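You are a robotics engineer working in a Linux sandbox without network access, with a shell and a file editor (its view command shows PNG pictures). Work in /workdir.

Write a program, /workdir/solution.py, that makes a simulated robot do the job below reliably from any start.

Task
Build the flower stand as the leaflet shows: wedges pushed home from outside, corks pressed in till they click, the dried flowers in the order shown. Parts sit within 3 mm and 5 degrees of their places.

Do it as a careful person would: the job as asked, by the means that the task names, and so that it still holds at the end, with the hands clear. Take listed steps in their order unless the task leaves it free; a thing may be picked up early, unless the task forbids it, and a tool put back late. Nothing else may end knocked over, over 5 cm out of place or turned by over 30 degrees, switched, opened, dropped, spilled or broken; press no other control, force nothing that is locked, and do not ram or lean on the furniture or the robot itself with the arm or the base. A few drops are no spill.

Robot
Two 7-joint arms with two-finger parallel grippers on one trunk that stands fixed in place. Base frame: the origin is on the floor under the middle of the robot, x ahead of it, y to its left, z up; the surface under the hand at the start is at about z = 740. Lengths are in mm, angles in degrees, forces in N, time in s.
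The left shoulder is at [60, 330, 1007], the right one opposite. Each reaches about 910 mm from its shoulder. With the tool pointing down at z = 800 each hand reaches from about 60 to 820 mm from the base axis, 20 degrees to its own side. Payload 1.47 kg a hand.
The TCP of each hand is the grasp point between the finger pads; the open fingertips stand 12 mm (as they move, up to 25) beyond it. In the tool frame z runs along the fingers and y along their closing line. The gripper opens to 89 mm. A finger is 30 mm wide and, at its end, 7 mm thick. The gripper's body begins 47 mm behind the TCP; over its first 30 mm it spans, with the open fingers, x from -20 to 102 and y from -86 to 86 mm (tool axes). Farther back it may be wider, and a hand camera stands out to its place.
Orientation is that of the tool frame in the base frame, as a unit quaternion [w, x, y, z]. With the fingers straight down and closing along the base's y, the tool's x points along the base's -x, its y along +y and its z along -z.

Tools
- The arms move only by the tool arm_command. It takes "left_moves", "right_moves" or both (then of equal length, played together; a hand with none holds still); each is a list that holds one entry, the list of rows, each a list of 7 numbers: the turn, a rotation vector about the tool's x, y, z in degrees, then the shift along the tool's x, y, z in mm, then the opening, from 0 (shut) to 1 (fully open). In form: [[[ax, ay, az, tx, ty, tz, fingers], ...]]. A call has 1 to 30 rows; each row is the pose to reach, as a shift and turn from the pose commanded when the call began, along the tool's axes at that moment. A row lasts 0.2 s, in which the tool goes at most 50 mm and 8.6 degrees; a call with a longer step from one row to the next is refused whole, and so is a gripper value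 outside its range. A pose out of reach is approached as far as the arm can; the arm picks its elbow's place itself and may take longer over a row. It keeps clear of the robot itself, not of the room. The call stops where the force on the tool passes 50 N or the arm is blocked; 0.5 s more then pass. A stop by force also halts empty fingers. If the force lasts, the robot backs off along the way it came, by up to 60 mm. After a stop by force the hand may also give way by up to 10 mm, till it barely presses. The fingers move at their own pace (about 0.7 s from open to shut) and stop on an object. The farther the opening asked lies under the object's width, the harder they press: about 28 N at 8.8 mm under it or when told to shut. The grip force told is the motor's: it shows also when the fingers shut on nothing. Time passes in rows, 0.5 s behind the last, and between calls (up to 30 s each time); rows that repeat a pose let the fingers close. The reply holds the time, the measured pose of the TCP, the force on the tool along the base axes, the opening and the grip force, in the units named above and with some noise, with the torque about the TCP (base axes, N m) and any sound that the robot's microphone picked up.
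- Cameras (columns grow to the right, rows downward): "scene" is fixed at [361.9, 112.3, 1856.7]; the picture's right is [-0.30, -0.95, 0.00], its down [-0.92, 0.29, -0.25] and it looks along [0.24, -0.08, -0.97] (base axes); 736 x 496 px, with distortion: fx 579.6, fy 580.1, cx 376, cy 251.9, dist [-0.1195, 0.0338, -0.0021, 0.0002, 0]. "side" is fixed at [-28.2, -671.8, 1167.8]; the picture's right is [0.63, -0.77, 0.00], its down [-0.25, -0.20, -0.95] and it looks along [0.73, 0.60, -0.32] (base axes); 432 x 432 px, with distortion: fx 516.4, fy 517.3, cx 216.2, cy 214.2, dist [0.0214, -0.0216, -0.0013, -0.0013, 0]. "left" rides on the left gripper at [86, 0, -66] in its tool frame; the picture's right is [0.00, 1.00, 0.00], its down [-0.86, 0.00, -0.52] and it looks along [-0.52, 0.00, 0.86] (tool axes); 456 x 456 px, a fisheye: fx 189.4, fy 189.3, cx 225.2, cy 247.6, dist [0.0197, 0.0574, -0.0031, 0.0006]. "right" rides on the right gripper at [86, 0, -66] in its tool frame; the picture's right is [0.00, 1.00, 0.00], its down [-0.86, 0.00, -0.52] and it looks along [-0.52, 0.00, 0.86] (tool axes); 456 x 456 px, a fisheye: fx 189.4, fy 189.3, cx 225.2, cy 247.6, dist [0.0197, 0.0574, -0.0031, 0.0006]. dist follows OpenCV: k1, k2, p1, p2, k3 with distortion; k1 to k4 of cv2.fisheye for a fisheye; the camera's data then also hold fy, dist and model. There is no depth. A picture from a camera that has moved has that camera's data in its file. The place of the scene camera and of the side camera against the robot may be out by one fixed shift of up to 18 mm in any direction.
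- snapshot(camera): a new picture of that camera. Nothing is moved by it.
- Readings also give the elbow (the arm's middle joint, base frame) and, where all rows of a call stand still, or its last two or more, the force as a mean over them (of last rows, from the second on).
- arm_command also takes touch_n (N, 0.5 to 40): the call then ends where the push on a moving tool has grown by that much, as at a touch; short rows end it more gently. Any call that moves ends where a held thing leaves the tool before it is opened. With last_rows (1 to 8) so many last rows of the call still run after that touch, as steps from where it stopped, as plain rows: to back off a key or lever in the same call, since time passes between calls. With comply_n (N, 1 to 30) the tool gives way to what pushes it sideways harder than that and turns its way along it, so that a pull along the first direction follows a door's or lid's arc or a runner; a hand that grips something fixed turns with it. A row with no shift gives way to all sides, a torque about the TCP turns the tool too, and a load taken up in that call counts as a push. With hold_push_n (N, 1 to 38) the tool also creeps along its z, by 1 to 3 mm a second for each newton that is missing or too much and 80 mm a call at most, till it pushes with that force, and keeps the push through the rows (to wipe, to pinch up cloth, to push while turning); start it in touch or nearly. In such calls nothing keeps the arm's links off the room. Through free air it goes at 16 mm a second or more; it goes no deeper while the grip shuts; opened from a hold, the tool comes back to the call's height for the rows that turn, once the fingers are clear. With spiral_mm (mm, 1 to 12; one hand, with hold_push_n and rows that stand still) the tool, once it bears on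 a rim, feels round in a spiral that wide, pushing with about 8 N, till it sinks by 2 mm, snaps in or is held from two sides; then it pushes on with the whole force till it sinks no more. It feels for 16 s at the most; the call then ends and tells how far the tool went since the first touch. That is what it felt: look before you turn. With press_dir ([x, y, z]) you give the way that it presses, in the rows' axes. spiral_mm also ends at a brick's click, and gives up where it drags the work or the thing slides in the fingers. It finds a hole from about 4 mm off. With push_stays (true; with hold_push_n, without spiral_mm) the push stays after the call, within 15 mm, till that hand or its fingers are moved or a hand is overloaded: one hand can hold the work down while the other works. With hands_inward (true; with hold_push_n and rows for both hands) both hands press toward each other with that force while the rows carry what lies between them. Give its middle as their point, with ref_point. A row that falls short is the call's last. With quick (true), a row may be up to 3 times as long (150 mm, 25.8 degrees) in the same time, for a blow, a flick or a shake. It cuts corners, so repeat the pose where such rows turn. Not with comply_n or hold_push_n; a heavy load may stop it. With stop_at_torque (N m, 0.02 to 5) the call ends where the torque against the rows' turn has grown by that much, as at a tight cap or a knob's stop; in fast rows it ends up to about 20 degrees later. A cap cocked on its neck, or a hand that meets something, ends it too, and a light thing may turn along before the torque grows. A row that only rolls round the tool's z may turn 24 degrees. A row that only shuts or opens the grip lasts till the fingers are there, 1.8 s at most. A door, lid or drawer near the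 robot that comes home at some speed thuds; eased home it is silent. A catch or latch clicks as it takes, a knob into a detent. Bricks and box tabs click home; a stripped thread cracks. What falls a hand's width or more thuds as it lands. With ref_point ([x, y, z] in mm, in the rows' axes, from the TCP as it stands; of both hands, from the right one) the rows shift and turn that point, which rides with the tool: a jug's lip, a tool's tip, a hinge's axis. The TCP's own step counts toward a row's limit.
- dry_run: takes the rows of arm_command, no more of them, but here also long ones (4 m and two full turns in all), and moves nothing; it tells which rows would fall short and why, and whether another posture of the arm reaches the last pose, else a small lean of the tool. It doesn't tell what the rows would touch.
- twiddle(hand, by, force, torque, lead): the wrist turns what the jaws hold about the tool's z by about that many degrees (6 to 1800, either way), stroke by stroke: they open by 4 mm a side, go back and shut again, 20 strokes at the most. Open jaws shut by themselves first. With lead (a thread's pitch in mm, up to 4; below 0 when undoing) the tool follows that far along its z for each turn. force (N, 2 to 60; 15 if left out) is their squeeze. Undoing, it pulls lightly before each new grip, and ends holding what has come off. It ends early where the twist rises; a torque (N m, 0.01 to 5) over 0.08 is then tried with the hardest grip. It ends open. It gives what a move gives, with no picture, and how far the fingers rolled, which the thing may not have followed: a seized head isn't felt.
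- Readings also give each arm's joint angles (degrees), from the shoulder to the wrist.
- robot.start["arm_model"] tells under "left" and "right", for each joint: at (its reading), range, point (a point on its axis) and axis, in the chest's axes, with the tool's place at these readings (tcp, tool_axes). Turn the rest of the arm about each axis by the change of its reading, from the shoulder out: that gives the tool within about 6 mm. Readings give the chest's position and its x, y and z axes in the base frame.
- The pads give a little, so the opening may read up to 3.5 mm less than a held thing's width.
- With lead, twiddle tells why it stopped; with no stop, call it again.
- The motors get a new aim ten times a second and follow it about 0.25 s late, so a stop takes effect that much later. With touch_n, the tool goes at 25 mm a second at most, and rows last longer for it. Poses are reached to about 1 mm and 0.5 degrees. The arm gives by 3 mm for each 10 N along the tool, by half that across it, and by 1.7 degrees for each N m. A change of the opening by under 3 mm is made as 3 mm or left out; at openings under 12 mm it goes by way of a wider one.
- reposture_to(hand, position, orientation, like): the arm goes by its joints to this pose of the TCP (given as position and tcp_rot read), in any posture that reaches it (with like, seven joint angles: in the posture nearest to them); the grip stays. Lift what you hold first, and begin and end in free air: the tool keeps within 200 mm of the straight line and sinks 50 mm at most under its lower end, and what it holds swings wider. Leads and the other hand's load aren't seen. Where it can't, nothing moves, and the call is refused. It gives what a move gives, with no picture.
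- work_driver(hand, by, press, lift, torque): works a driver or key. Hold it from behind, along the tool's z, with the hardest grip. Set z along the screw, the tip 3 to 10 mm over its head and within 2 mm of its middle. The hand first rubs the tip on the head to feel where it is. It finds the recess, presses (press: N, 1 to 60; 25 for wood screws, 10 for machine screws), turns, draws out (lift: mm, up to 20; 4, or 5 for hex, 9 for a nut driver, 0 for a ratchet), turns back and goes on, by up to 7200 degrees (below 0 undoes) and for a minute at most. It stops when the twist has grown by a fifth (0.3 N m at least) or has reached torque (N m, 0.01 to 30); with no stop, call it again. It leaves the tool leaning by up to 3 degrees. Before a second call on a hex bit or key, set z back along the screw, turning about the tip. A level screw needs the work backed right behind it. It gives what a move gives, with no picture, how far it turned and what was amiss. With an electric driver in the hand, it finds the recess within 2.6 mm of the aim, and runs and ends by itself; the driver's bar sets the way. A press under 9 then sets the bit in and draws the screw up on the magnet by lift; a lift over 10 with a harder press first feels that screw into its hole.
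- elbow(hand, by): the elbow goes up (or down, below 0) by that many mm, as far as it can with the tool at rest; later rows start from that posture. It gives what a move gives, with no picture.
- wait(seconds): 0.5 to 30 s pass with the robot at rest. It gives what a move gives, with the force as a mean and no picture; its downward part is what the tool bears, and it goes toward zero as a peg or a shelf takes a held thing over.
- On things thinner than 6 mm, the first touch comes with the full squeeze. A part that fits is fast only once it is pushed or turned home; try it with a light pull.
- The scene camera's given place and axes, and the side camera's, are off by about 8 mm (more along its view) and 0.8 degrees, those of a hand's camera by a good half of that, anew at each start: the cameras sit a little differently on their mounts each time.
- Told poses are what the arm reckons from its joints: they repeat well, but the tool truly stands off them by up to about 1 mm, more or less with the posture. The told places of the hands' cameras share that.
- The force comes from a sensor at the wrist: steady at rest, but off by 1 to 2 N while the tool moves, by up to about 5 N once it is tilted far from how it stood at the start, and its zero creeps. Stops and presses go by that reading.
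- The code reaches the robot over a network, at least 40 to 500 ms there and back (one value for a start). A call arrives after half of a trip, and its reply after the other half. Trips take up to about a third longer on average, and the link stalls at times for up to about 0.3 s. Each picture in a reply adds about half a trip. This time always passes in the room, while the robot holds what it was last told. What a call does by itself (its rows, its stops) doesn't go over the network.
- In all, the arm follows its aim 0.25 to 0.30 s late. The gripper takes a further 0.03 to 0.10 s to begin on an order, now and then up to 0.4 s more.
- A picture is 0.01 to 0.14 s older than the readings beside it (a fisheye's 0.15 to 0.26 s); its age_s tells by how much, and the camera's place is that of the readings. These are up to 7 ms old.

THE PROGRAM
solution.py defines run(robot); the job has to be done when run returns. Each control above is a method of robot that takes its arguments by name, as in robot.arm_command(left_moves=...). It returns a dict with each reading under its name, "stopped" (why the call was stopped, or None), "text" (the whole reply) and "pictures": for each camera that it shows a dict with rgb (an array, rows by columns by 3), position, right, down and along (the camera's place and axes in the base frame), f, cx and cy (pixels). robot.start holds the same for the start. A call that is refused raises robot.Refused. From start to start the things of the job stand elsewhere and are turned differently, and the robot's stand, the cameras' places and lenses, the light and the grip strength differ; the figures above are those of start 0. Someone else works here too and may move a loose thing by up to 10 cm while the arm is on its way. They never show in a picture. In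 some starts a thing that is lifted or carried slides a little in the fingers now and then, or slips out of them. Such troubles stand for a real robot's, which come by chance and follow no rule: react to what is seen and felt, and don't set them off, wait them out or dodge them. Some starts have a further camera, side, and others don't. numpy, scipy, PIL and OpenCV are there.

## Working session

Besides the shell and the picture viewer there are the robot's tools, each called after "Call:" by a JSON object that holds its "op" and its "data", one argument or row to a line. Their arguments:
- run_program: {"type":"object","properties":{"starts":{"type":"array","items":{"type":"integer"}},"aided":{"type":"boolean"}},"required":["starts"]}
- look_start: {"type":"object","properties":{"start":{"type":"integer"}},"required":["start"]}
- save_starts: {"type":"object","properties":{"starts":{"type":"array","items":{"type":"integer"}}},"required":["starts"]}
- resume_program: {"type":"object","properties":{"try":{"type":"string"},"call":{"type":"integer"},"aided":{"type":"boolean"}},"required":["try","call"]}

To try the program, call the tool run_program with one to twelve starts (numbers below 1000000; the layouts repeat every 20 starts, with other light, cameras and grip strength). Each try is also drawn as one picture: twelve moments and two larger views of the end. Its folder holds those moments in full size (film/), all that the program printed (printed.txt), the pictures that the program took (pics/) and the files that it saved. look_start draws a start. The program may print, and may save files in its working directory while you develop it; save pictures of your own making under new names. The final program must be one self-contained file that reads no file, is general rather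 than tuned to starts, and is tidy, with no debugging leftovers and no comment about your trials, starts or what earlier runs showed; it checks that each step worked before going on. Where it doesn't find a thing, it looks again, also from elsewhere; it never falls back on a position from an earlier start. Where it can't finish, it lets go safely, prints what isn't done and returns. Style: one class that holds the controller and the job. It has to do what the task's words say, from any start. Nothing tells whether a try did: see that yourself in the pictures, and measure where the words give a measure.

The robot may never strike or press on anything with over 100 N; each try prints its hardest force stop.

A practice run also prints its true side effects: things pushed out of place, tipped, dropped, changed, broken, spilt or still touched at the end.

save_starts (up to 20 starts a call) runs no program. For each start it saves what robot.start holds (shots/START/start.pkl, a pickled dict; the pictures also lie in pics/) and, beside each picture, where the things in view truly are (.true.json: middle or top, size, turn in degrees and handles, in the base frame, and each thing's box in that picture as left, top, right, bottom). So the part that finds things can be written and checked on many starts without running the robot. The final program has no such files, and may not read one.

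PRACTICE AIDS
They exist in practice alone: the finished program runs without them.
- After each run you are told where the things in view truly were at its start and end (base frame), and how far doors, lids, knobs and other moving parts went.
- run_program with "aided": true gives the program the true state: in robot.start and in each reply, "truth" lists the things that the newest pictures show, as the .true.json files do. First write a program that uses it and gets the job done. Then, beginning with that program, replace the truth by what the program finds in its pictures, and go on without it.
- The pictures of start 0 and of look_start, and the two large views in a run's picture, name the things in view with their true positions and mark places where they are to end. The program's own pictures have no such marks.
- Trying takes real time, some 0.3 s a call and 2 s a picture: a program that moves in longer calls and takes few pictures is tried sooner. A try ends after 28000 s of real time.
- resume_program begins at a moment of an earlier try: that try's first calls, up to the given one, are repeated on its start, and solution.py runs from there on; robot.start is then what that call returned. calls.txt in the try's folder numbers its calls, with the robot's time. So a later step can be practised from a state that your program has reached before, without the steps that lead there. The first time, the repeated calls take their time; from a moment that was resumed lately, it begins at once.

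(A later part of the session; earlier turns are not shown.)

```bash
cd /workdir; ls; wc -l src/*.py; diff -rq src src_bak8
```

```text
__pycache__
build.py
cam.py
dev.py
exp_kin.py
exp_phys.py
exp_survey.py
explore1.py
lg.py
m2.sh
mkphys.py
mock.py
mont.py
pics
py
replay.py
run2.sh
runs
shots
solution.py
src
src_bak1
src_bak2
src_bak3
src_bak4
src_bak5
src_bak6
src_bak7
src_bak8
start0
tmp
truth.py
   107 src/00_head.py
   140 src/10_build.py
    84 src/12_kit.py
    37 src/14_tint.py
    58 src/15_free.py
   114 src/17_grasp.py
    15 src/25_init.py
    70 src/30_arm.py
   210 src/32_move.py
   217 src/40_see.py
   248 src/45_find.py
    94 src/50_world.py
   225 src/52_track.py
   256 src/55_plan.py
   395 src/60_job.py
    63 src/80_dbg.py
     4 src/90_run.py
    22 src/91_dbgrun.py
  2359 total
```

```bash
cd /workdir; cat src/60_job.py
```

```text
    # ------------------------------------------------------------ taking and putting

    def close_on(self, hand, grasp, goal, floor=0.0):
        """Goes from the stand-off to a grasp and shuts the fingers; returns whether they hold that width.

        Fingertips that would end just above the floor of a thin thing feel for it first.
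        """
        if self.feel(hand, 3, goal @ shift(z=-40), goal) < 2.5 or self.feel(hand, 4, goal) < 2.5:
            gap = carry(self.tool(hand), oblong(30, grasp.width, fingertip(grasp.width)))[:, 2].min() - floor
            if 0.5 < gap < 4:
                self.go(hand, moved(self.tool(hand), -gap * Z), pace=1, touch_n=2)
            self.grip(hand, 0)
            if grasp.least < self.width(hand) < grasp.width + 3:
                return True
        self.let_go(hand, grasp.opening)
        return False

    def let_go(self, hand, opening):
        self.load, self.openings[hand], tool = None, opening, self.tool(hand)
        self.go(hand, tool, tool, tool @ shift(z=-STAND_OFF), pace=16)

    def pick(self, move):
        thing, hand, grasp = move.thing, move.hand, move.grasp
        thing.pose, self.openings[hand] = move.pose, grasp.opening
        self.confirm(thing, self.look_from(hand, thing.pose @ grasp.pose @ shift(z=-STAND_OFF)))
        goal, floor = thing.pose @ grasp.pose, self.relief(self.known(thing))[0].ravel()[cells(self.middle(thing))]
        thin = thing.kind in ('wedge', 'sign', *FLOWERS) and abs(thing.pose[2, 2]) < 0.5
        if not self.close_on(hand, grasp, goal, floor * thin):
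            thing.misses += 1
            self.lose(thing)
            raise RuntimeError(f'the fingers missed the {thing.kind}')
        taken = grasp.pose @ pose((inverse(goal) @ self.tool(hand))[:3, 3] * (1, 0, 1))
        self.load = Record(thing=thing, hand=hand, grasp=Record(**{**vars(grasp), 'pose': taken}), taken=taken,
                           handicap=0, missed=False)
        thing.home, thing.misses = False, 0
        self.go(hand, moved(self.tool(hand), 45 * Z), pace=12)

    def park(self, move):
        """Puts the load down on the table, to be taken in another way."""
        thing, hand, grasp = self.load.thing, self.load.hand, self.load.grasp
        goal = move.place @ grasp.pose
        self.travel(hand, moved(goal, 25 * Z))
        self.feel(hand, 3, moved(goal, -5 * Z))
        self.let_go(hand, grasp.opening)
        self.lose(thing)

    def aim(self, move, short, aside=0.0):
        """The tool's pose with the load so far short of its seat."""
        return self.seat_pose(move.thing.kind, move.seat, short) @ shift(y=aside) @ move.symmetry @ self.load.grasp.pose

    def stand_in_view(self, hand, tool):
        """How many of the stand's edge samples the camera would see with the loaded tool at this pose."""
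        lens = self.robot.start['pictures'][hand]
        view = Record(pose=tool @ self.mounts[hand], lens=lens, rgb=lens['rgb'],
                      gripper=Record(pose=tool, shape=gripper_shape(round(self.width(hand)))))
        return sum(self.visible_edges(view, thing, self.known(thing, self.load.thing)).trust.sum()
                   for thing in self.stand())

    def sight_from_beside(self, hand):
        """Holds the load to one side, and if need be higher or farther back, for the camera to see the stand."""
        tool, heights = self.tool(hand), self.relief(self.obstacles())[-1]
        shifts = np.array([side * tool[:3, 1] + away for away in (0, 90 * Z, -90 * tool[:3, 2]) for side in (-60, 60)])
        ways = np.array([[moved(tool, share * by) for share in (0.3, 0.5, 0.75, 1)] for by in shifts])
        costs = self.reach_costs(hand, ways[:, -1], heights) + norm(shifts) / 8
        costs += [max(0, 130 - self.stand_in_view(hand, way[-1])) / 6 for way in ways]
        costs[[self.headroom(heights, way, self.bulk(hand)).min() < 3 for way in ways]] = np.inf
        self.log('beside', costs.round(1), [round(self.stand_in_view(hand, way[-1])) for way in ways])  #DBG
        if costs.min() < np.inf:
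            self.follow(hand, ways[costs.argmin(), -1])
        self.sight([self.look(hand)])
        self.follow(hand, tool)

    def line_up(self, move):
        """Looks and corrects till the load hangs before its seat."""
        hand, start = move.hand, norm(STEPS[move.thing.kind].entry)
        for _ in range(4):
            if 'rail' in move.thing.kind or not self.sight([self.look(hand)]):
                self.sight_from_beside(hand)
            if apart(self.tool(hand), self.aim(move, start)) < 2.5:
                return
            if apart(self.tool(hand), self.aim(move, start)) > 12:
                raise RuntimeError('the stand or the load has moved')
            self.go(hand, self.aim(move, start))

    def lower_in(self, move, attempt, aside):
        """Lowers the load into its seat; returns whether it went in, or else lifts it off the rim.

        A rail that lands on one post swings in the fingers under a light push, so it is first dipped a little only.
        """
        hand, kind, short = move.hand, move.thing.kind, move.grasp.short
        start, across = norm(STEPS[kind].entry), unit(np.cross(self.tool(hand)[:3, 1], Z))
        aside = aside @ (across, np.cross(Z, across))
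        over, dipped, goal = (moved(self.aim(move, height), aside) for height in (start - 7, start - 16, short or -3))
        self.go(hand, over, pace=5)
        unloaded, left, enough = self.force(hand)[2], np.inf, {'tube': 15, 'sign': 7.5 - short}.get(kind, 7.5)
        if 'rail' not in kind or self.feel(hand, 4, dipped) < 2.5 and self.force(hand)[2] < unloaded + 1.3:
            left = self.feel(hand, 3 if kind in FLOWERS else 5, goal)
            if left > 6 and kind not in FLOWERS:
                left = self.feel(hand, 7, goal)
            if left > enough and attempt % 2 and kind in ('post', 'sign'):
                self.push_down(hand, 7, spiral_mm=3)
                self.go(hand, moved(self.tool(hand), 3.5 * Z))
                left = self.tool(hand)[2, 3] - goal[2, 3]
        self.log('lowered', move.thing.kind, 'left %.1f' % left, aside.round(1))  #DBG
        no_tube = kind == 'cork' and left < 1.2
        if left < enough and not no_tube:
            return True
        self.go(hand, moved(self.tool(hand), (over[2, 3] + 7 - self.tool(hand)[2, 3]) * Z), pace=15)
        if no_tube:
            self.lose(self.holder(kind, move.seat))
            raise RuntimeError('there is no tube under the cork')
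        return False

    def stands_out(self, wedge, seat):
        """How far a wedge is from being home."""
        return (inverse(self.seat_pose('wedge', seat)) @ wedge.pose)[0, 3]

    def slide_in(self, move, attempt, aside):
        """Slides a wedge into its post; returns whether it went in, or else draws it back.

        After a miss its tip first feels for the top of the rail. The stand yields before a wedge that misses, so it
        is the camera that tells.
        """
        hand, way, rise = move.hand, self.seat_pose('wedge', move.seat)[:3, 0], aside[1]
        before, goal = (self.aim(move, short, aside[0]) for short in (28, move.grasp.short))
        if attempt:
            self.go(hand, moved(self.tool(hand), 5 * Z), moved(before, 5 * Z), pace=5)
            if self.go(hand, moved(before, -8 * Z), pace=1.5, touch_n=2.5) > 1.5:
                rise += (self.tool(hand) - before)[2, 3] + 2
        self.go(hand, moved(before, rise * Z), pace=5)
        self.feel(hand, 5, moved(before, rise * Z - way), moved(goal, rise * Z))
        self.sight([self.look(hand)], *[moved(self.plinth.pose, -pushed * way) for pushed in range(4, 30, 4)])
        out = self.stands_out(move.thing, move.seat)
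        self.log('wedge out %.1f rise %.1f' % (out, rise), aside)  #DBG
        if out > 11.5:
            self.go(hand, moved(self.tool(hand), (34 - out) * (way + Z / 16)), pace=10)
        return out <= 11.5

    def seat(self, move):
        """Puts the load in its seat, lets go of it and makes sure that it stays there."""
        thing, hand = move.thing, move.hand
        self.travel(hand, self.aim(move, norm(STEPS[thing.kind].entry)))
        for attempt, aside in enumerate(STEPS[thing.kind].asides):
            self.line_up(move)
            if (self.slide_in if thing.kind == 'wedge' else self.lower_in)(move, attempt, aside):
                break
            self.load.missed = True
        else:
            self.load.handicap += 30
            raise RuntimeError(f'the {thing.kind} does not go in')
        self.load, thing.seat = None, move.seat
        thing.short = self.stands_out(thing, move.seat) if thing.kind == 'wedge' else 0
        self.let_go(hand, 2 * thing.shape.corners[:, 0].max() + 5 if thing.kind in FLOWERS else move.grasp.opening)
        self.check_seated([thing], [self.look(hand)])

    # ------------------------------------------------------------ the steps

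    def drag(self, posts, *shunned):
        """Slides the plinth, by one of the posts in it, to where both hands can work on it, if there is a way."""
        plan = self.plan_drag(posts, shunned)
        if not plan:
            return
        hand, post, grasp, grip, way = plan.hand, plan.post, plan.grasp, plan.grip, plan.way
        self.log('drag', hand, way[0][:2, 3].round(), round(heading(way[0][:, 0])), way[-1][:2, 3].round(), round(heading(way[-1][:, 0])), 'cost %.1f %.1f' % (plan.cost, grasp.cost))  #DBG
        self.openings[hand] = grasp.opening
        self.rest(other_hand(hand))
        self.sight([self.look_from(hand, self.plinth.pose @ grip @ shift(z=-STAND_OFF))])
        if apart(self.plinth.pose, way[0]) > 5:
            raise RuntimeError('the stand has moved')
        if not self.close_on(hand, grasp, self.plinth.pose @ grip):
            self.lose(post)
            raise RuntimeError('the fingers missed the post')
        start = self.tool(hand)
        self.go(hand, *[moved(place @ grip, (start - place @ grip)[2, 3] * Z) for place in way[1:]], pace=25)
        for thing in self.stand():
            thing.pose = self.tool(hand) @ inverse(start) @ thing.pose
        self.let_go(hand, grasp.opening)
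        self.check_seated([post], [self.look(hand)])

    def choose_site(self, post):
        self.drag([post])
        post.home = True

    def work_on(self, thing, options, *left_out):
        """Brings a hand over a seated part; returns it with its grasp and the pose at which it does its work."""
        symmetries = thing.shape.symmetries
        hand, grasp, k = self.best_hold(self.seat_pose(thing.kind, thing.seat) @ symmetries, options,
                                        self.relief(self.known(thing, *left_out)))
        self.openings[hand], grip = grasp.opening, symmetries[k] @ grasp.pose
        goal = self.seat_pose(thing.kind, thing.seat) @ grip
        self.check_seated([thing], [self.look_from(hand, goal @ shift(z=-40))])
        if apart(goal, self.seat_pose(thing.kind, thing.seat) @ grip) > 12:
            raise RuntimeError('the stand has moved')
        return hand, grasp, self.seat_pose(thing.kind, thing.seat) @ grip

    def pinch(self, wedge):
        """Pushes a wedge home, with one finger on its head and the other behind the post.

        That may jolt the other wedge loose, which therefore gets a second push.
        """
        hand, grasp, goal = self.work_on(wedge, PINCHES, self.holder('wedge', wedge.seat))
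        if wedge.short > 3 or self.stands_out(wedge, wedge.seat) > 3:
            for other in self.of_kind('wedge'):
                if other.home:
                    other.short, other.home = 2.5, False
        self.log('pinch out %.1f' % self.stands_out(wedge, wedge.seat))  #DBG
        if self.feel(hand, 4, goal @ shift(z=-25), goal) < 2.5:
            self.grip(hand, 0)
            for _ in range(3):
                if self.width(hand) > 31.5:
                    self.grip(hand, self.width(hand) + 6)
                    self.grip(hand, 0)
        width = self.width(hand)
        self.let_go(hand, grasp.opening)
        self.log('pinched', width)  #DBG
        if width < 27:
            self.lose(wedge)
        if not 27 <= width < 31.5:
            raise RuntimeError('the wedge is not home')
        wedge.short, wedge.home = 0, True
        self.check_seated([wedge], [self.look(hand)])

    def nudge(self, wedge):
        """Pushes a wedge home with the edge of one finger, for the tubes leave no room behind the post.

        The push goes so far that the stand yields; the last look at the stand tells whether it has worked.
        """
        hand, grasp, beside = self.work_on(wedge, NUDGES)
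        down = self.feel(hand, 4, beside) < 2.5
        if down:
            self.feel(hand, 5, moved(beside, -(NUDGE + 2.5) * self.seat_pose('wedge', wedge.seat)[:3, 0]))
            self.go(hand, blend(self.tool(hand), beside, 0.4), pace=8)
        self.let_go(hand, grasp.opening)
        if not down:
            raise RuntimeError('the finger did not get beside the wedge')
        wedge.short, wedge.home = 0, True
        self.jolted = [other for other in self.jolted if other is not wedge]

    def press(self, cork):
        """Presses a cork in, ever harder, till it clicks, and aims against the way in which the push bends the arm.

        The snap jolts the wedges, so each is down for up to two nudges at the end.
        """
        hand, _, goal = self.work_on(cork, PRESSES)
        self.clicked, self.jolted, last = False, 2 * self.of_kind('wedge'), 0
        if self.feel(hand, 3, moved(goal, 15 * Z), moved(goal, -4 * Z)) < 8:
            inward = unit((self.shoulder(hand) - goal[:3, 3]) * (1, 1, 0))
            for force in (16, 27, 38):
                if not self.clicked:
                    self.push_down(hand, force, 0.15 * (force - last) * inward)
                    last = force
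            if not self.clicked:
                self.go(hand, moved(self.tool(hand), -4 * Z), moved(self.tool(hand), -4 * Z), pace=1)
        self.go(hand, moved(self.tool(hand), 0.5 * last * Z), moved(self.tool(hand), (30 + 0.5 * last) * Z), pace=10)
        self.log('pressed', last, self.clicked)  #DBG
        if not self.clicked:
            raise RuntimeError('the cork did not click')
        cork.home = True

    def fetch(self, things):
        """Brings one of these parts to a seat, or a stage nearer to it, or out of the way."""
        if any(map(self.doubt, things)):
            return
        for parks in (0, 250):
            move = min((self.plan(thing, parks) for thing in things), key=lambda move: move.cost + 8 * move.pose[2, 2])
            if move.cost < DETOUR + 4:
                break
        if not self.load and (move.cost > 3 * DETOUR or move.thing.misses > 1):
            other = min(map(self.way_out, things), key=lambda move: move.cost)
            move = other if other.cost < np.inf else move
            if self.doubt(move.thing):
                return
        self.log('PLAN', move.thing.kind, move.hand, 'seat', move.seat, 'cost %.1f' % move.cost, 'grasp', [g is move.grasp for g in GRASPS[move.thing.kind] + [move.grasp]].index(True), 'loose' * (move.grasp.least == 2), self.middle(move.thing).round(), 'park %s' % move.place[:3, 3].round() if move.seat is None else '')  #DBG
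        if move.cost == np.inf:
            for thing in things:
                thing.clear = False
            if not self.load:
                self.drag([post for post in self.of_kind('post') if post.seat is not None], move.thing)
            raise RuntimeError(f'no way was found to move the {move.thing.kind}')
        if not self.load:
            self.pick(move)
        (self.park if move.seat is None else self.seat)(move)

    def doubt(self, thing):
        """Has a thing looked at closely, with its like beside it, unless it is upright and not tiny; tells if so."""
        plain = thing.kind != 'wedge' and thing.pose[2, 2] > 0.99 and (thing.level or thing.kind in FLOWERS)
        if self.load or thing.clear or plain:
            return False
        place = self.middle(thing)
        for other in self.known(*self.stand()):
            if other.kind == thing.kind and norm(self.middle(other) - place) < 40:
                self.lose(other)
        return True

    def sight_wedge(self, wedge, views):
        """Finds how far a seated wedge stands out, by fitting it to the views from several depths."""
        fits = []
        for short in (0, 5, 10, 15):
            wedge.pose = self.seat_pose('wedge', wedge.seat, short)
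            free = freedom([wedge], wedge.pose, *STEPS['wedge'].slack)
            edges = self.agreement(self.fit([wedge], views, [free], FINE_STAGES, self.known(wedge)), [wedge])
            fits.append((edges + 0.3 * self.fill(wedge, views) - 0.1 * (short > 0), self.stands_out(wedge, wedge.seat)))
        wedge.short = max(0, max(fits)[1])

    def check_stand(self):
        """Looks at the whole stand from two sides, and makes sure that every part is in its place."""
        hand, tools = self.vantages(HANDS, carry(self.plinth.pose, (0, -15, 90)), 2, (25, 45), (115, 160, 210))
        views, wedges = [self.look_from(hand, tool) for tool in tools], self.of_kind('wedge')
        self.sight(views)
        for wedge in wedges:
            self.sight_wedge(wedge, views)
        self.check_seated(self.stand()[1:], views)
        self.log('wedges', np.round([(wedge.short, self.stands_out(wedge, wedge.seat), getattr(wedge, 'seen', 0)) for wedge in wedges], 1).tolist())  #DBG
        self.jolted = [wedge for wedge in wedges if wedge.short > 2]
        if self.jolted:
            raise RuntimeError('a wedge is not home')

    def clutter(self):
        """The loose parts that lie on the plinth or lean on it."""
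        to_plinth = inverse(self.plinth.pose)
        return [thing for thing in self.known(*self.stand()) if thing.kind in STEPS
                and (np.abs(carry(to_plinth @ thing.pose, thing.shape.cloud)[:, :2]) < (120, 48)).all(1).any()]

    def open_step(self):
        """The kind of part that the leaflet asks for next, and the seated part of it that isn't yet home."""
        for kind in STEPS:
            loose = [thing for thing in self.of_kind(kind) if thing.seat is not None and not thing.home
                     and kind in ('post', 'wedge', 'cork')]
            if loose or self.free_seats(kind):
                return kind, (loose or [None])[0]
        return None, None

    def next_step(self):
        """Does what is next to do; returns whether the stand is done."""
        lost = [thing for thing in self.things if thing.pose is None and thing.last is not None]
        kind, loose = self.open_step()
        due = [thing for thing in self.known(*self.stand()) if thing.kind == kind]
        if self.load:
            self.fetch([self.load.thing])
        elif self.plinth.pose is None or any(thing.kind in FLAT_THINGS for thing in lost):
            self.survey()
        elif lost:
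            self.inspect(lost[0])
        elif kind and not (loose or due):
            self.survey()
        elif self.clutter():
            self.fetch(self.clutter())
        elif loose:
            push = self.pinch if len(self.free_seats('tube')) == len(TUBE_X) else self.nudge
            {'post': self.choose_site, 'wedge': push, 'cork': self.press}[kind](loose)
        elif kind:
            self.fetch(due)
        elif self.jolted:
            self.nudge(self.jolted.pop())
        else:
            self.check_stand()
            return True
        return False

    def withdraw(self):
        """Puts down what a hand still holds, and takes both hands clear."""
        for hand in HANDS * 2:
            try:
                if self.load:
                    move = self.plan(self.load.thing, 250)
                    self.park(move) if move.cost < np.inf else self.set_down()
                self.rest(hand)
            except Exception as trouble:
                print('While withdrawing:', trouble)

    def set_down(self):
        hand = self.load.hand
        self.feel(hand, 3, moved(self.tool(hand), (TABLE - self.tool(hand)[2, 3]) * Z))
        self.let_go(hand, self.load.grasp.opening)

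    def build(self):
        done, trouble = False, 'too many steps'
        for _ in range(200):
            try:
                done = self.next_step()
            except Exception as setback:
                self.setbacks, trouble = self.setbacks + 1, setback
                self.log('SETBACK', setback, *[] if type(setback) is RuntimeError else ['CRASH', __import__('traceback').format_exc()])  #DBG
                if self.load:
                    self.load.handicap += 6
            if done or self.setbacks > 25:
                break
        self.setbacks, self.giving_up = 0, True
        self.withdraw()
        if done:
            print('The flower stand is built.')
        else:
            left = [kind for kind in STEPS if self.free_seats(kind) or kind == self.open_step()[0]]
            print(f'Not done: {", ".join(left) or "the last check"} ({trouble}).')
```

```bash
cd /workdir; cat src/52_track.py src/50_world.py
```

```text
    def lose(self, thing):
        thing.last, thing.was = self.middle(thing), thing.pose
        thing.pose, thing.seat, thing.clear = None, None, False

    def look(self, hand):
        picture = self.robot.snapshot(camera=hand)['pictures'][hand]
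        return self.take_view(hand, picture)

    def look_from(self, hand, tool):
        self.travel(hand, tool)
        return self.look(hand)

    def survey(self):
        """Looks over the whole table with both hands for all that is lost, each time from other places."""
        if self.surveys == 6:
            self.setbacks = np.inf
            raise RuntimeError(', '.join(thing.kind for thing in self.things if thing.pose is None) + ' not found')
        self.surveys += 1
        views = [self.take_view(hand, picture) for hand, picture in self.state.get('pictures', {}).items()
                 if hand in HANDS]
        for hand, side in zip(HANDS, (1, -1)):
            self.openings[hand] = WIDEST
            scatter = (self.surveys > 1) * self.random.uniform(-50, 50, SURVEY_ROUND.shape) * (1, 1, 0)
            for offset in SURVEY_ROUND * (1, side, 1) + scatter:
                tool = tool_pose(SURVEYED[hand] + offset, heading(-offset), 6) @ shift(-86, 0, 66)
                if self.postures(hand, [tool])[1][0] < np.inf:
                    views.append(self.look_from(hand, tool))
        self.keep('survey', views)  #DBG
        if self.plinth.pose is None and not self.stand()[1:]:
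            self.calibrate(views)
        self.recheck(views)
        self.find_lost(views, np.zeros(3), np.inf)
        for thing in self.things:
            if thing.pose is None and 'tray' in thing.kind:
                thing.pose = thing.was
        self.breadth += [y for thing in self.known() for y in carry(thing.pose, thing.shape.corners)[:, 1]]
        self.note_seats()
        self.report('survey', self.things)  #DBG

    def follow_tray(self, tray, views):
        """Fits a tray anew, for it may have been pushed a little, and with it what lies on it."""
        found, corners = Record(**vars(tray)), tray.shape.corners
        free = freedom([found], tray.pose, (6, 6, 0.05), (0.02, 0.02, 2))
        borne = self.agreement(self.fit([found], views, [free], SHADE_STAGES, self.known(tray)), [found])
        self.log('tray', tray.kind, np.round([borne], 2), (found.pose - tray.pose)[:3, 3].round(1))  #DBG
        if borne > 0.35 and norm(carry(found.pose, corners) - carry(tray.pose, corners)).max() > 3.5:
            to_tray = inverse(tray.pose)
            for thing in self.known(*self.stand()):
                if np.abs(carry(to_tray, self.middle(thing))[:2]).max() < 120:
                    thing.pose = found.pose @ to_tray @ thing.pose

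    def recheck(self, views):
        """Loses those things that the views show not to be where they were."""
        for thing in self.obstacles():
            if not among(thing, self.stand()) and self.fill(thing, views) < -0.2:
                self.log('gone', thing.kind, self.fill(thing, views))  #DBG
                self.lose(thing)

    def inspect(self, sought):
        """Looks closely, from three sides, at the place where a thing was lost, for it and for others lost near by."""
        place, sought.last = sought.last, None
        place[2] = min(place[2], max(TABLE, self.relief(self.obstacles())[-1].ravel()[cells(place)]) + 30)
        hand, tools = self.vantages(HANDS, place, 3)
        views = [self.look_from(hand, tool) for tool in tools]
        self.keep('inspect', views, place=place)  #DBG
        for tray in self.known():
            if 'tray' in tray.kind and norm(self.middle(tray) - place) < 200:
                self.follow_tray(tray, views)
        self.recheck(views)
        lost = [thing for thing in self.things if thing.pose is None]
        near = [thing for thing in lost
                if thing is sought or thing.last is not None and norm((thing.last - place)[:2]) < 140]
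        self.find_lost(views, place, 140, [thing.kind for thing in near])
        for thing in lost:
            thing.clear = thing.pose is not None and norm(self.middle(thing) - place) < 60
            if thing.pose is not None or thing.last is not None and norm((thing.last - place)[:2]) < 60:
                thing.last = None
        self.note_seats()
        self.report('inspect', lost)  #DBG

    def confirm(self, thing, view):
        """Fits a thing anew just before it is taken, and makes sure that it still is where it was."""
        before, others = thing.pose, self.known(thing)
        if thing.level:
            free = freedom([thing], pose(self.middle(thing)), (2.5, 2.5, 0.3), (0.03, 0.03, 3))
        elif thing.kind in FLOWERS:
            free = freedom([thing], thing.pose @ shift(z=25), 0.7, (1, 1, 0.1))
        else:
            free = freedom([thing], pose(self.middle(thing)), 1, 1)
        self.keep('confirm', [view], thing=thing)  #DBG
        samples = self.fit([thing], [view], [free], STAGES if thing.shape.colour != 'slate' else FINE_STAGES, others)
        thing.edges, thing.fill = self.agreement(samples, [thing]), self.fill(thing, [view])
        self.log('confirm', thing.kind, 'edges %.2f fill %.2f moved %.1f' % (thing.edges, thing.fill, apart(before, thing.pose)))  #DBG
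        self.report('confirm', [thing])  #DBG
        faint = thing.clear or thing.kind == 'tube'
        doubtful = thing.edges < (0.35 if not faint else 0.3 if thing.fill < -0.1 else 0.18)
        if doubtful or norm(carry(before, thing.shape.middle) - self.middle(thing)) > 4:
            self.lose(thing)
            self.recheck([view])
            raise RuntimeError(f'the {thing.kind} is not where it was')

    # ------------------------------------------------------------ keeping track of the stand

    def nominal(self, kind, seat, short=0.0):
        """The pose of a part in its seat, or so far short of it, by the plinth alone."""
        return self.plinth.pose @ STEPS[kind].seats[seat] @ pose(short * unit(STEPS[kind].entry))

    def holder(self, kind, seat):
        """The part of the stand that takes a part in this seat."""
        return min([thing for thing in self.stand() if thing.kind == STEPS[kind].into] or [self.plinth],
                   key=lambda thing: apart(thing.pose, self.nominal(kind, seat)))

    def seat_pose(self, kind, seat, short=0.0):
        """The pose of a part in its seat, or so far short of it, by the part that takes it."""
        holder = self.holder(kind, seat)
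        off = pose() if holder is self.plinth else holder.pose @ inverse(self.nominal(holder.kind, holder.seat))
        return off @ self.nominal(kind, seat, short)

    def free_seats(self, kind):
        taken = [thing.seat for thing in self.of_kind(kind)]
        return [seat for seat in range(len(STEPS[kind].seats)) if seat not in taken]

    def note_seats(self):
        """Counts those things to the stand that were found in a seat."""
        for thing in self.obstacles():
            if thing.kind in STEPS and thing.seat is None and self.plinth.pose is not None:
                for seat in self.free_seats(thing.kind):
                    off = inverse(self.nominal(thing.kind, seat)) @ thing.pose
                    slack = 9 if thing.kind in ('wedge', 'tube', *FLOWERS) else 4.5
                    if norm(carry(off, thing.shape.middle) - thing.shape.middle) < slack and off[2, 2] > 0.99:
                        thing.seat, thing.pose = seat, self.nominal(thing.kind, seat)
                        if thing.kind == 'wedge':
                            thing.short, thing.home = max(0, off[0, 3]), thing.home and off[0, 3] < 2

    def fit_stand(self, place, views, stages, taken=None):
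        """Fits the stand to the views from this pose of the plinth, and with it the load if it is taken so."""
        parts, before = self.stand(), [thing.pose for thing in self.things]
        self.plinth.pose = pose((*place[:2, 3], TABLE)) @ turn(Z, heading(place[:, 0]))
        for thing in parts[1:]:
            thing.pose = self.nominal(thing.kind, thing.seat, thing.short)
        freedoms = [freedom(parts, self.plinth.pose, (4, 4, 0.5), (0.15, 0.15, 3))]
        freedoms += [freedom([thing], thing.pose, *STEPS[thing.kind].slack) for thing in parts[1:]]
        freedoms += [freedom([view], None, 0.7, 0.15) for view in views[1:]]
        if taken is not None:
            thing, tool = self.load.thing, self.tool(self.load.hand)
            thing.pose, parts = tool @ inverse(taken), parts + [thing]
            freedoms.append(freedom([thing], tool @ shift(z=15), (0.6, 0.4, 0.6), (0.3, 0.5, 0.3)))
        samples = self.fit(parts, views, freedoms, stages, self.known(*parts))
        result = Record(score=self.agreement(samples, parts), parts=parts, poses=[thing.pose for thing in parts],
                        edges=[self.agreement(samples, [thing]) for thing in parts], taken=taken,
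                        seen=[sum(edges.trust.sum() for edges in samples if edges.thing is thing) for thing in parts])
        for thing, old in zip(self.things, before):
            thing.pose = old
        return result

    def search_stand(self, views):
        """The pose of the plinth, some way from where it was, in which the whole stand best matches the views."""
        parts, poses = self.stand()[:7], self.plinth.pose[None]
        for view in views:
            self.cover(view, [])
        for size, count in ((70, 1500), (25, 100), (10, 50), (4, 50)):
            steps = size * self.random.normal(size=(count * len(poses), 3))
            poses = np.repeat(poses, count, 0) @ motions(steps * (1, 1, 0), steps * (0, 0, 0.4))
            gains = sum(self.silhouette(thing.shape, poses @ inverse(self.plinth.pose) @ thing.pose, views, 2)[0]
                        for thing in parts)
            poses = poses[np.argsort(-gains)[:6]]
        return poses[0]

    def slid_grasp(self, views, stages):
        """How the load sits in the hand if it is free to have slid and swung between the fingers."""
        thing, tool = Record(**vars(self.load.thing)), self.tool(self.load.hand)
        free = freedom([thing], tool @ shift(z=15), (4, 0.4, 4), (0.4, 8, 0.4))
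        self.fit([thing], views, [free], stages, self.obstacles())
        return inverse(thing.pose) @ tool

    def sight(self, views, *guesses):
        """Finds the stand, and what a hand holds, precisely; returns whether enough of the stand was in view."""
        self.keep('sight', views, guesses=guesses)  #DBG
        start, taken = self.plinth.pose, self.load.taken if self.load else None
        fits = [self.fit_stand(place, views, FINE_STAGES, taken) for place in (start, *guesses)]
        if self.load and sum(fits[0].seen[:-1]) < 60:
            self.log('sight skipped', round(sum(fits[0].seen[:-1])))  #DBG
            return False
        for searching in (False, True):
            best = max(fits, key=lambda fit: fit.score)
            if not searching or best.score < 0.4:
                place = self.fit_stand(self.search_stand(views) if searching else start, views, WIDE_STAGES).poses[0]
                fits.append(self.fit_stand(place, views, FINE_STAGES, taken))
                fits[-1].score -= 0.01 + 5 / (sum(fits[-1].seen) + 5)
        best = max(fits, key=lambda fit: fit.score)
        if self.load and self.load.thing.kind not in FLOWERS:
            slid = max((self.fit_stand(best.poses[0], views, FINE_STAGES, self.slid_grasp(views, stages))
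                        for stages in (WIDE_STAGES, SHADE_STAGES)), key=lambda fit: fit.edges[-1])
            self.log('slid', '%.2f %.2f' % (best.edges[-1], slid.edges[-1]), (slid.poses[-1] - best.poses[-1])[:3, 3].round(1), turn_between(best.poses[-1], slid.poses[-1]).round(1))  #DBG
            plain = slid.seen[-1] > (50 if self.load.thing.kind == 'post' else 15)
            if plain and slid.edges[-1] > best.edges[-1] + (0.1 if self.load.missed else 0.2):
                best = slid
        self.log('sight', ' '.join('%.2f' % fit.score for fit in fits), 'SLID' * (best.taken is not taken), 'moved %.1f' % apart(start, best.poses[0]), ' '.join('%s %.2f/%d' % (thing.kind[:4], e, n) for thing, e, n in zip(best.parts, best.edges, best.seen)))  #DBG
        if best.score < 0.25:
            raise RuntimeError('the stand is not to be made out')
        for thing, place, edges, seen in zip(best.parts, best.poses, best.edges, best.seen):
            thing.pose, thing.edges, thing.seen = place, edges, seen
        if self.load:
            self.load.grasp.pose, self.load.taken = inverse(best.poses[-1]) @ self.tool(self.load.hand), best.taken
        self.report('sight', [best.parts[0], best.parts[-1]])  #DBG
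        return True

    def is_missing(self, thing, views, closely):
        """Whether the views speak against a part being in its seat; glass is too faint there to tell."""
        fill = self.fill(thing, views)
        if thing.kind == 'tube' or not closely:
            return thing.kind != 'tube' and fill < -0.45 and thing.edges < 0.2
        return (thing.edges < 0.3 and fill < -0.1 or thing.edges < 0.47 and fill < -0.45
                or thing.kind == 'post' and thing.edges < 0.18 and thing.seen > 25)

    def check_seated(self, things, views):
        """Makes sure that these parts are to be seen in their seats."""
        self.sight(views)
        self.log('check', ' '.join('%s %.2f/%.2f' % (thing.kind[:4], thing.edges, self.fill(thing, views)) for thing in things))  #DBG
        missing = [thing for thing in things if self.is_missing(thing, views, len(things) == 1)]
        for thing in missing:
            self.lose(thing)
        if missing:
            raise RuntimeError(f'the {missing[0].kind} is not in its seat')

    # ------------------------------------------------------------ keeping track of where things are

    def known(self, *left_out):
        return [thing for thing in self.things if thing.pose is not None and not among(thing, left_out)]

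    def of_kind(self, kind):
        return [thing for thing in self.things if thing.kind == kind]

    def stand(self):
        """The plinth and all that has been put on it."""
        return [self.plinth, *[thing for thing in self.things if thing.seat is not None]]

    def search_points(self, kind, around, reach):
        """A grid of the points within reach of a place that a thing of that kind might fill."""
        model = SHAPES[kind]
        heights = {round(level + z - carry(rest, model.corners)[:, 2].min()) for rest in model.rests
                   for level in model.levels[:2] for z in [carry(rest, model.middle)[2]]}
        if kind in ('post', 'tube'):
            heights |= {25, 80}
        if reach < 400 and kind not in FLAT_THINGS:
            heights |= {30, 45, 60, 80, 100, 120, 135}
        step = np.clip(model.span / 6, 4, 12)
        points = np.stack(np.meshgrid(self.edge + np.arange(10, 480, step), np.arange(-700, 600, step),
                                      TABLE + np.array(sorted(heights))), -1).reshape(-1, 3)
        return points[norm(points[:, :2] - around[:2]) < reach].astype(np.float32)

    def find_lost(self, views, around, reach, kinds=KIT):
        """Searches the views, within reach of a place, for the things whose whereabouts are unknown."""
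        for view in views:
            self.cover(view, self.known())
        for kind in dict.fromkeys(kinds):
            lost = [thing for thing in self.of_kind(kind) if thing.pose is None]
            found = self.as_laid_out(kind, views) if lost and kind in LAID_OUT else []
            if lost and not found:
                found = self.search(kind, len(lost), views, self.known(), self.search_points(kind, around, reach))
            for thing, match in zip(lost, found):
                thing.pose, thing.level = match.pose, match.level

    def as_laid_out(self, kind, views):
        """The thing in its place on the tray, if the views show it there."""
        holder, places = LAID_OUT[kind]
        holder, fits = self.of_kind(holder)[0], []
        for place in places * (holder.pose is not None):
            thing = Record(kind=kind, shape=SHAPES[kind], pose=holder.pose @ place, level=kind not in FLOWERS)
            if thing.level:
                free, stages = freedom([thing], thing.pose, (1, 0.6, 0.1), (0.1, 0.05, 0.5)), STAGES[2:]
            else:
                free, stages = freedom([thing], thing.pose @ shift(z=25), 0.3, (2, 2, 0.1)), STAGES
            fits.append(self.rate(thing, self.best_views(views, self.middle(thing), 5), free, stages, self.known()))
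            self.log('laid out', kind, 'fill %.2f edges %.2f' % (thing.fill, thing.edges))  #DBG
        found = sorted([thing for thing in fits if thing.edges > 0.22 and (thing.fill > 0.2 or kind == 'sign')],
                       key=lambda thing: -thing.score)[:1]
        for view in views:
            self.cover(view, found, afresh=False)
        return found

    def sight_fingers(self, hand, views):
        """Shifts a camera on its mount till the open fingers lie where its pictures show them."""
        black = 1 - 2 * np.minimum(np.max([view.shades[..., 0] for view in views], 0), 1)
        fingers, nothing = Record(pose=pose(), shape=OPEN_FINGERS), Record(pose=shift(z=-1000), shape=OPEN_FINGERS)
        fits = [(0.3, self.mounts[hand])]
        for aside in (0, -10, 10):
            view = Record(pose=moved(self.mounts[hand], aside * Y), lens=views[0].lens, rgb=views[0].rgb,
                          colours={'black': black}, gripper=nothing)
            samples = self.fit([fingers], [view], [freedom([view], None, 6, 0.01)], OUTLINE_STAGES)
            fits.append((self.agreement(samples, [fingers]), view.pose))
        mount = max(fits, key=lambda fit: fit[0])[1]
        self.log('fingers', hand, np.round([fit[0] for fit in fits], 2), (inverse(self.mounts[hand]) @ mount)[:3, 3].round(1))  #DBG
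        for view in views:
            view.pose = view.pose @ inverse(self.mounts[hand]) @ mount
        self.mounts[hand] = mount

    def calibrate(self, views):
        """Finds the large things and, by them and the fingers, how the cameras truly sit on the hands."""
        own = {hand: [view for view in views if view.hand == hand] for hand in HANDS}
        for hand in HANDS:
            self.sight_fingers(hand, own[hand])
        self.find_edge(views)
        for hand in HANDS:
            self.balance_white(hand, own[hand])
        for self.sure, kinds, stages in ((0.0, LARGE_THINGS[:2], [(reach, True) for reach in (12, 10, 8, 6, 4, 3)]),
                                         (0.4, LARGE_THINGS, [(reach, False) for reach in (5, 4, 3, 2, 2, 1.5)])):
            for thing in self.things:
                thing.pose = None
            self.find_lost(views, np.zeros(3), np.inf, kinds)
            mounts = [freedom(own[hand], None, 0.5, 0.7) for hand in HANDS]
            shakes = [freedom([view], None, 0.3, 0.08) for view in views]
            places = [freedom([thing], thing.pose, (8, 8, 0.05), (0.02, 0.02, 3)) for thing in self.known()]
            self.fit(self.known(), views, mounts + shakes + places, stages)
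            for hand, mount in zip(HANDS, mounts):
                self.mounts[hand] = self.mounts[hand] @ mount.motion
                self.sight_fingers(hand, own[hand])
            self.find_edge(views)
```

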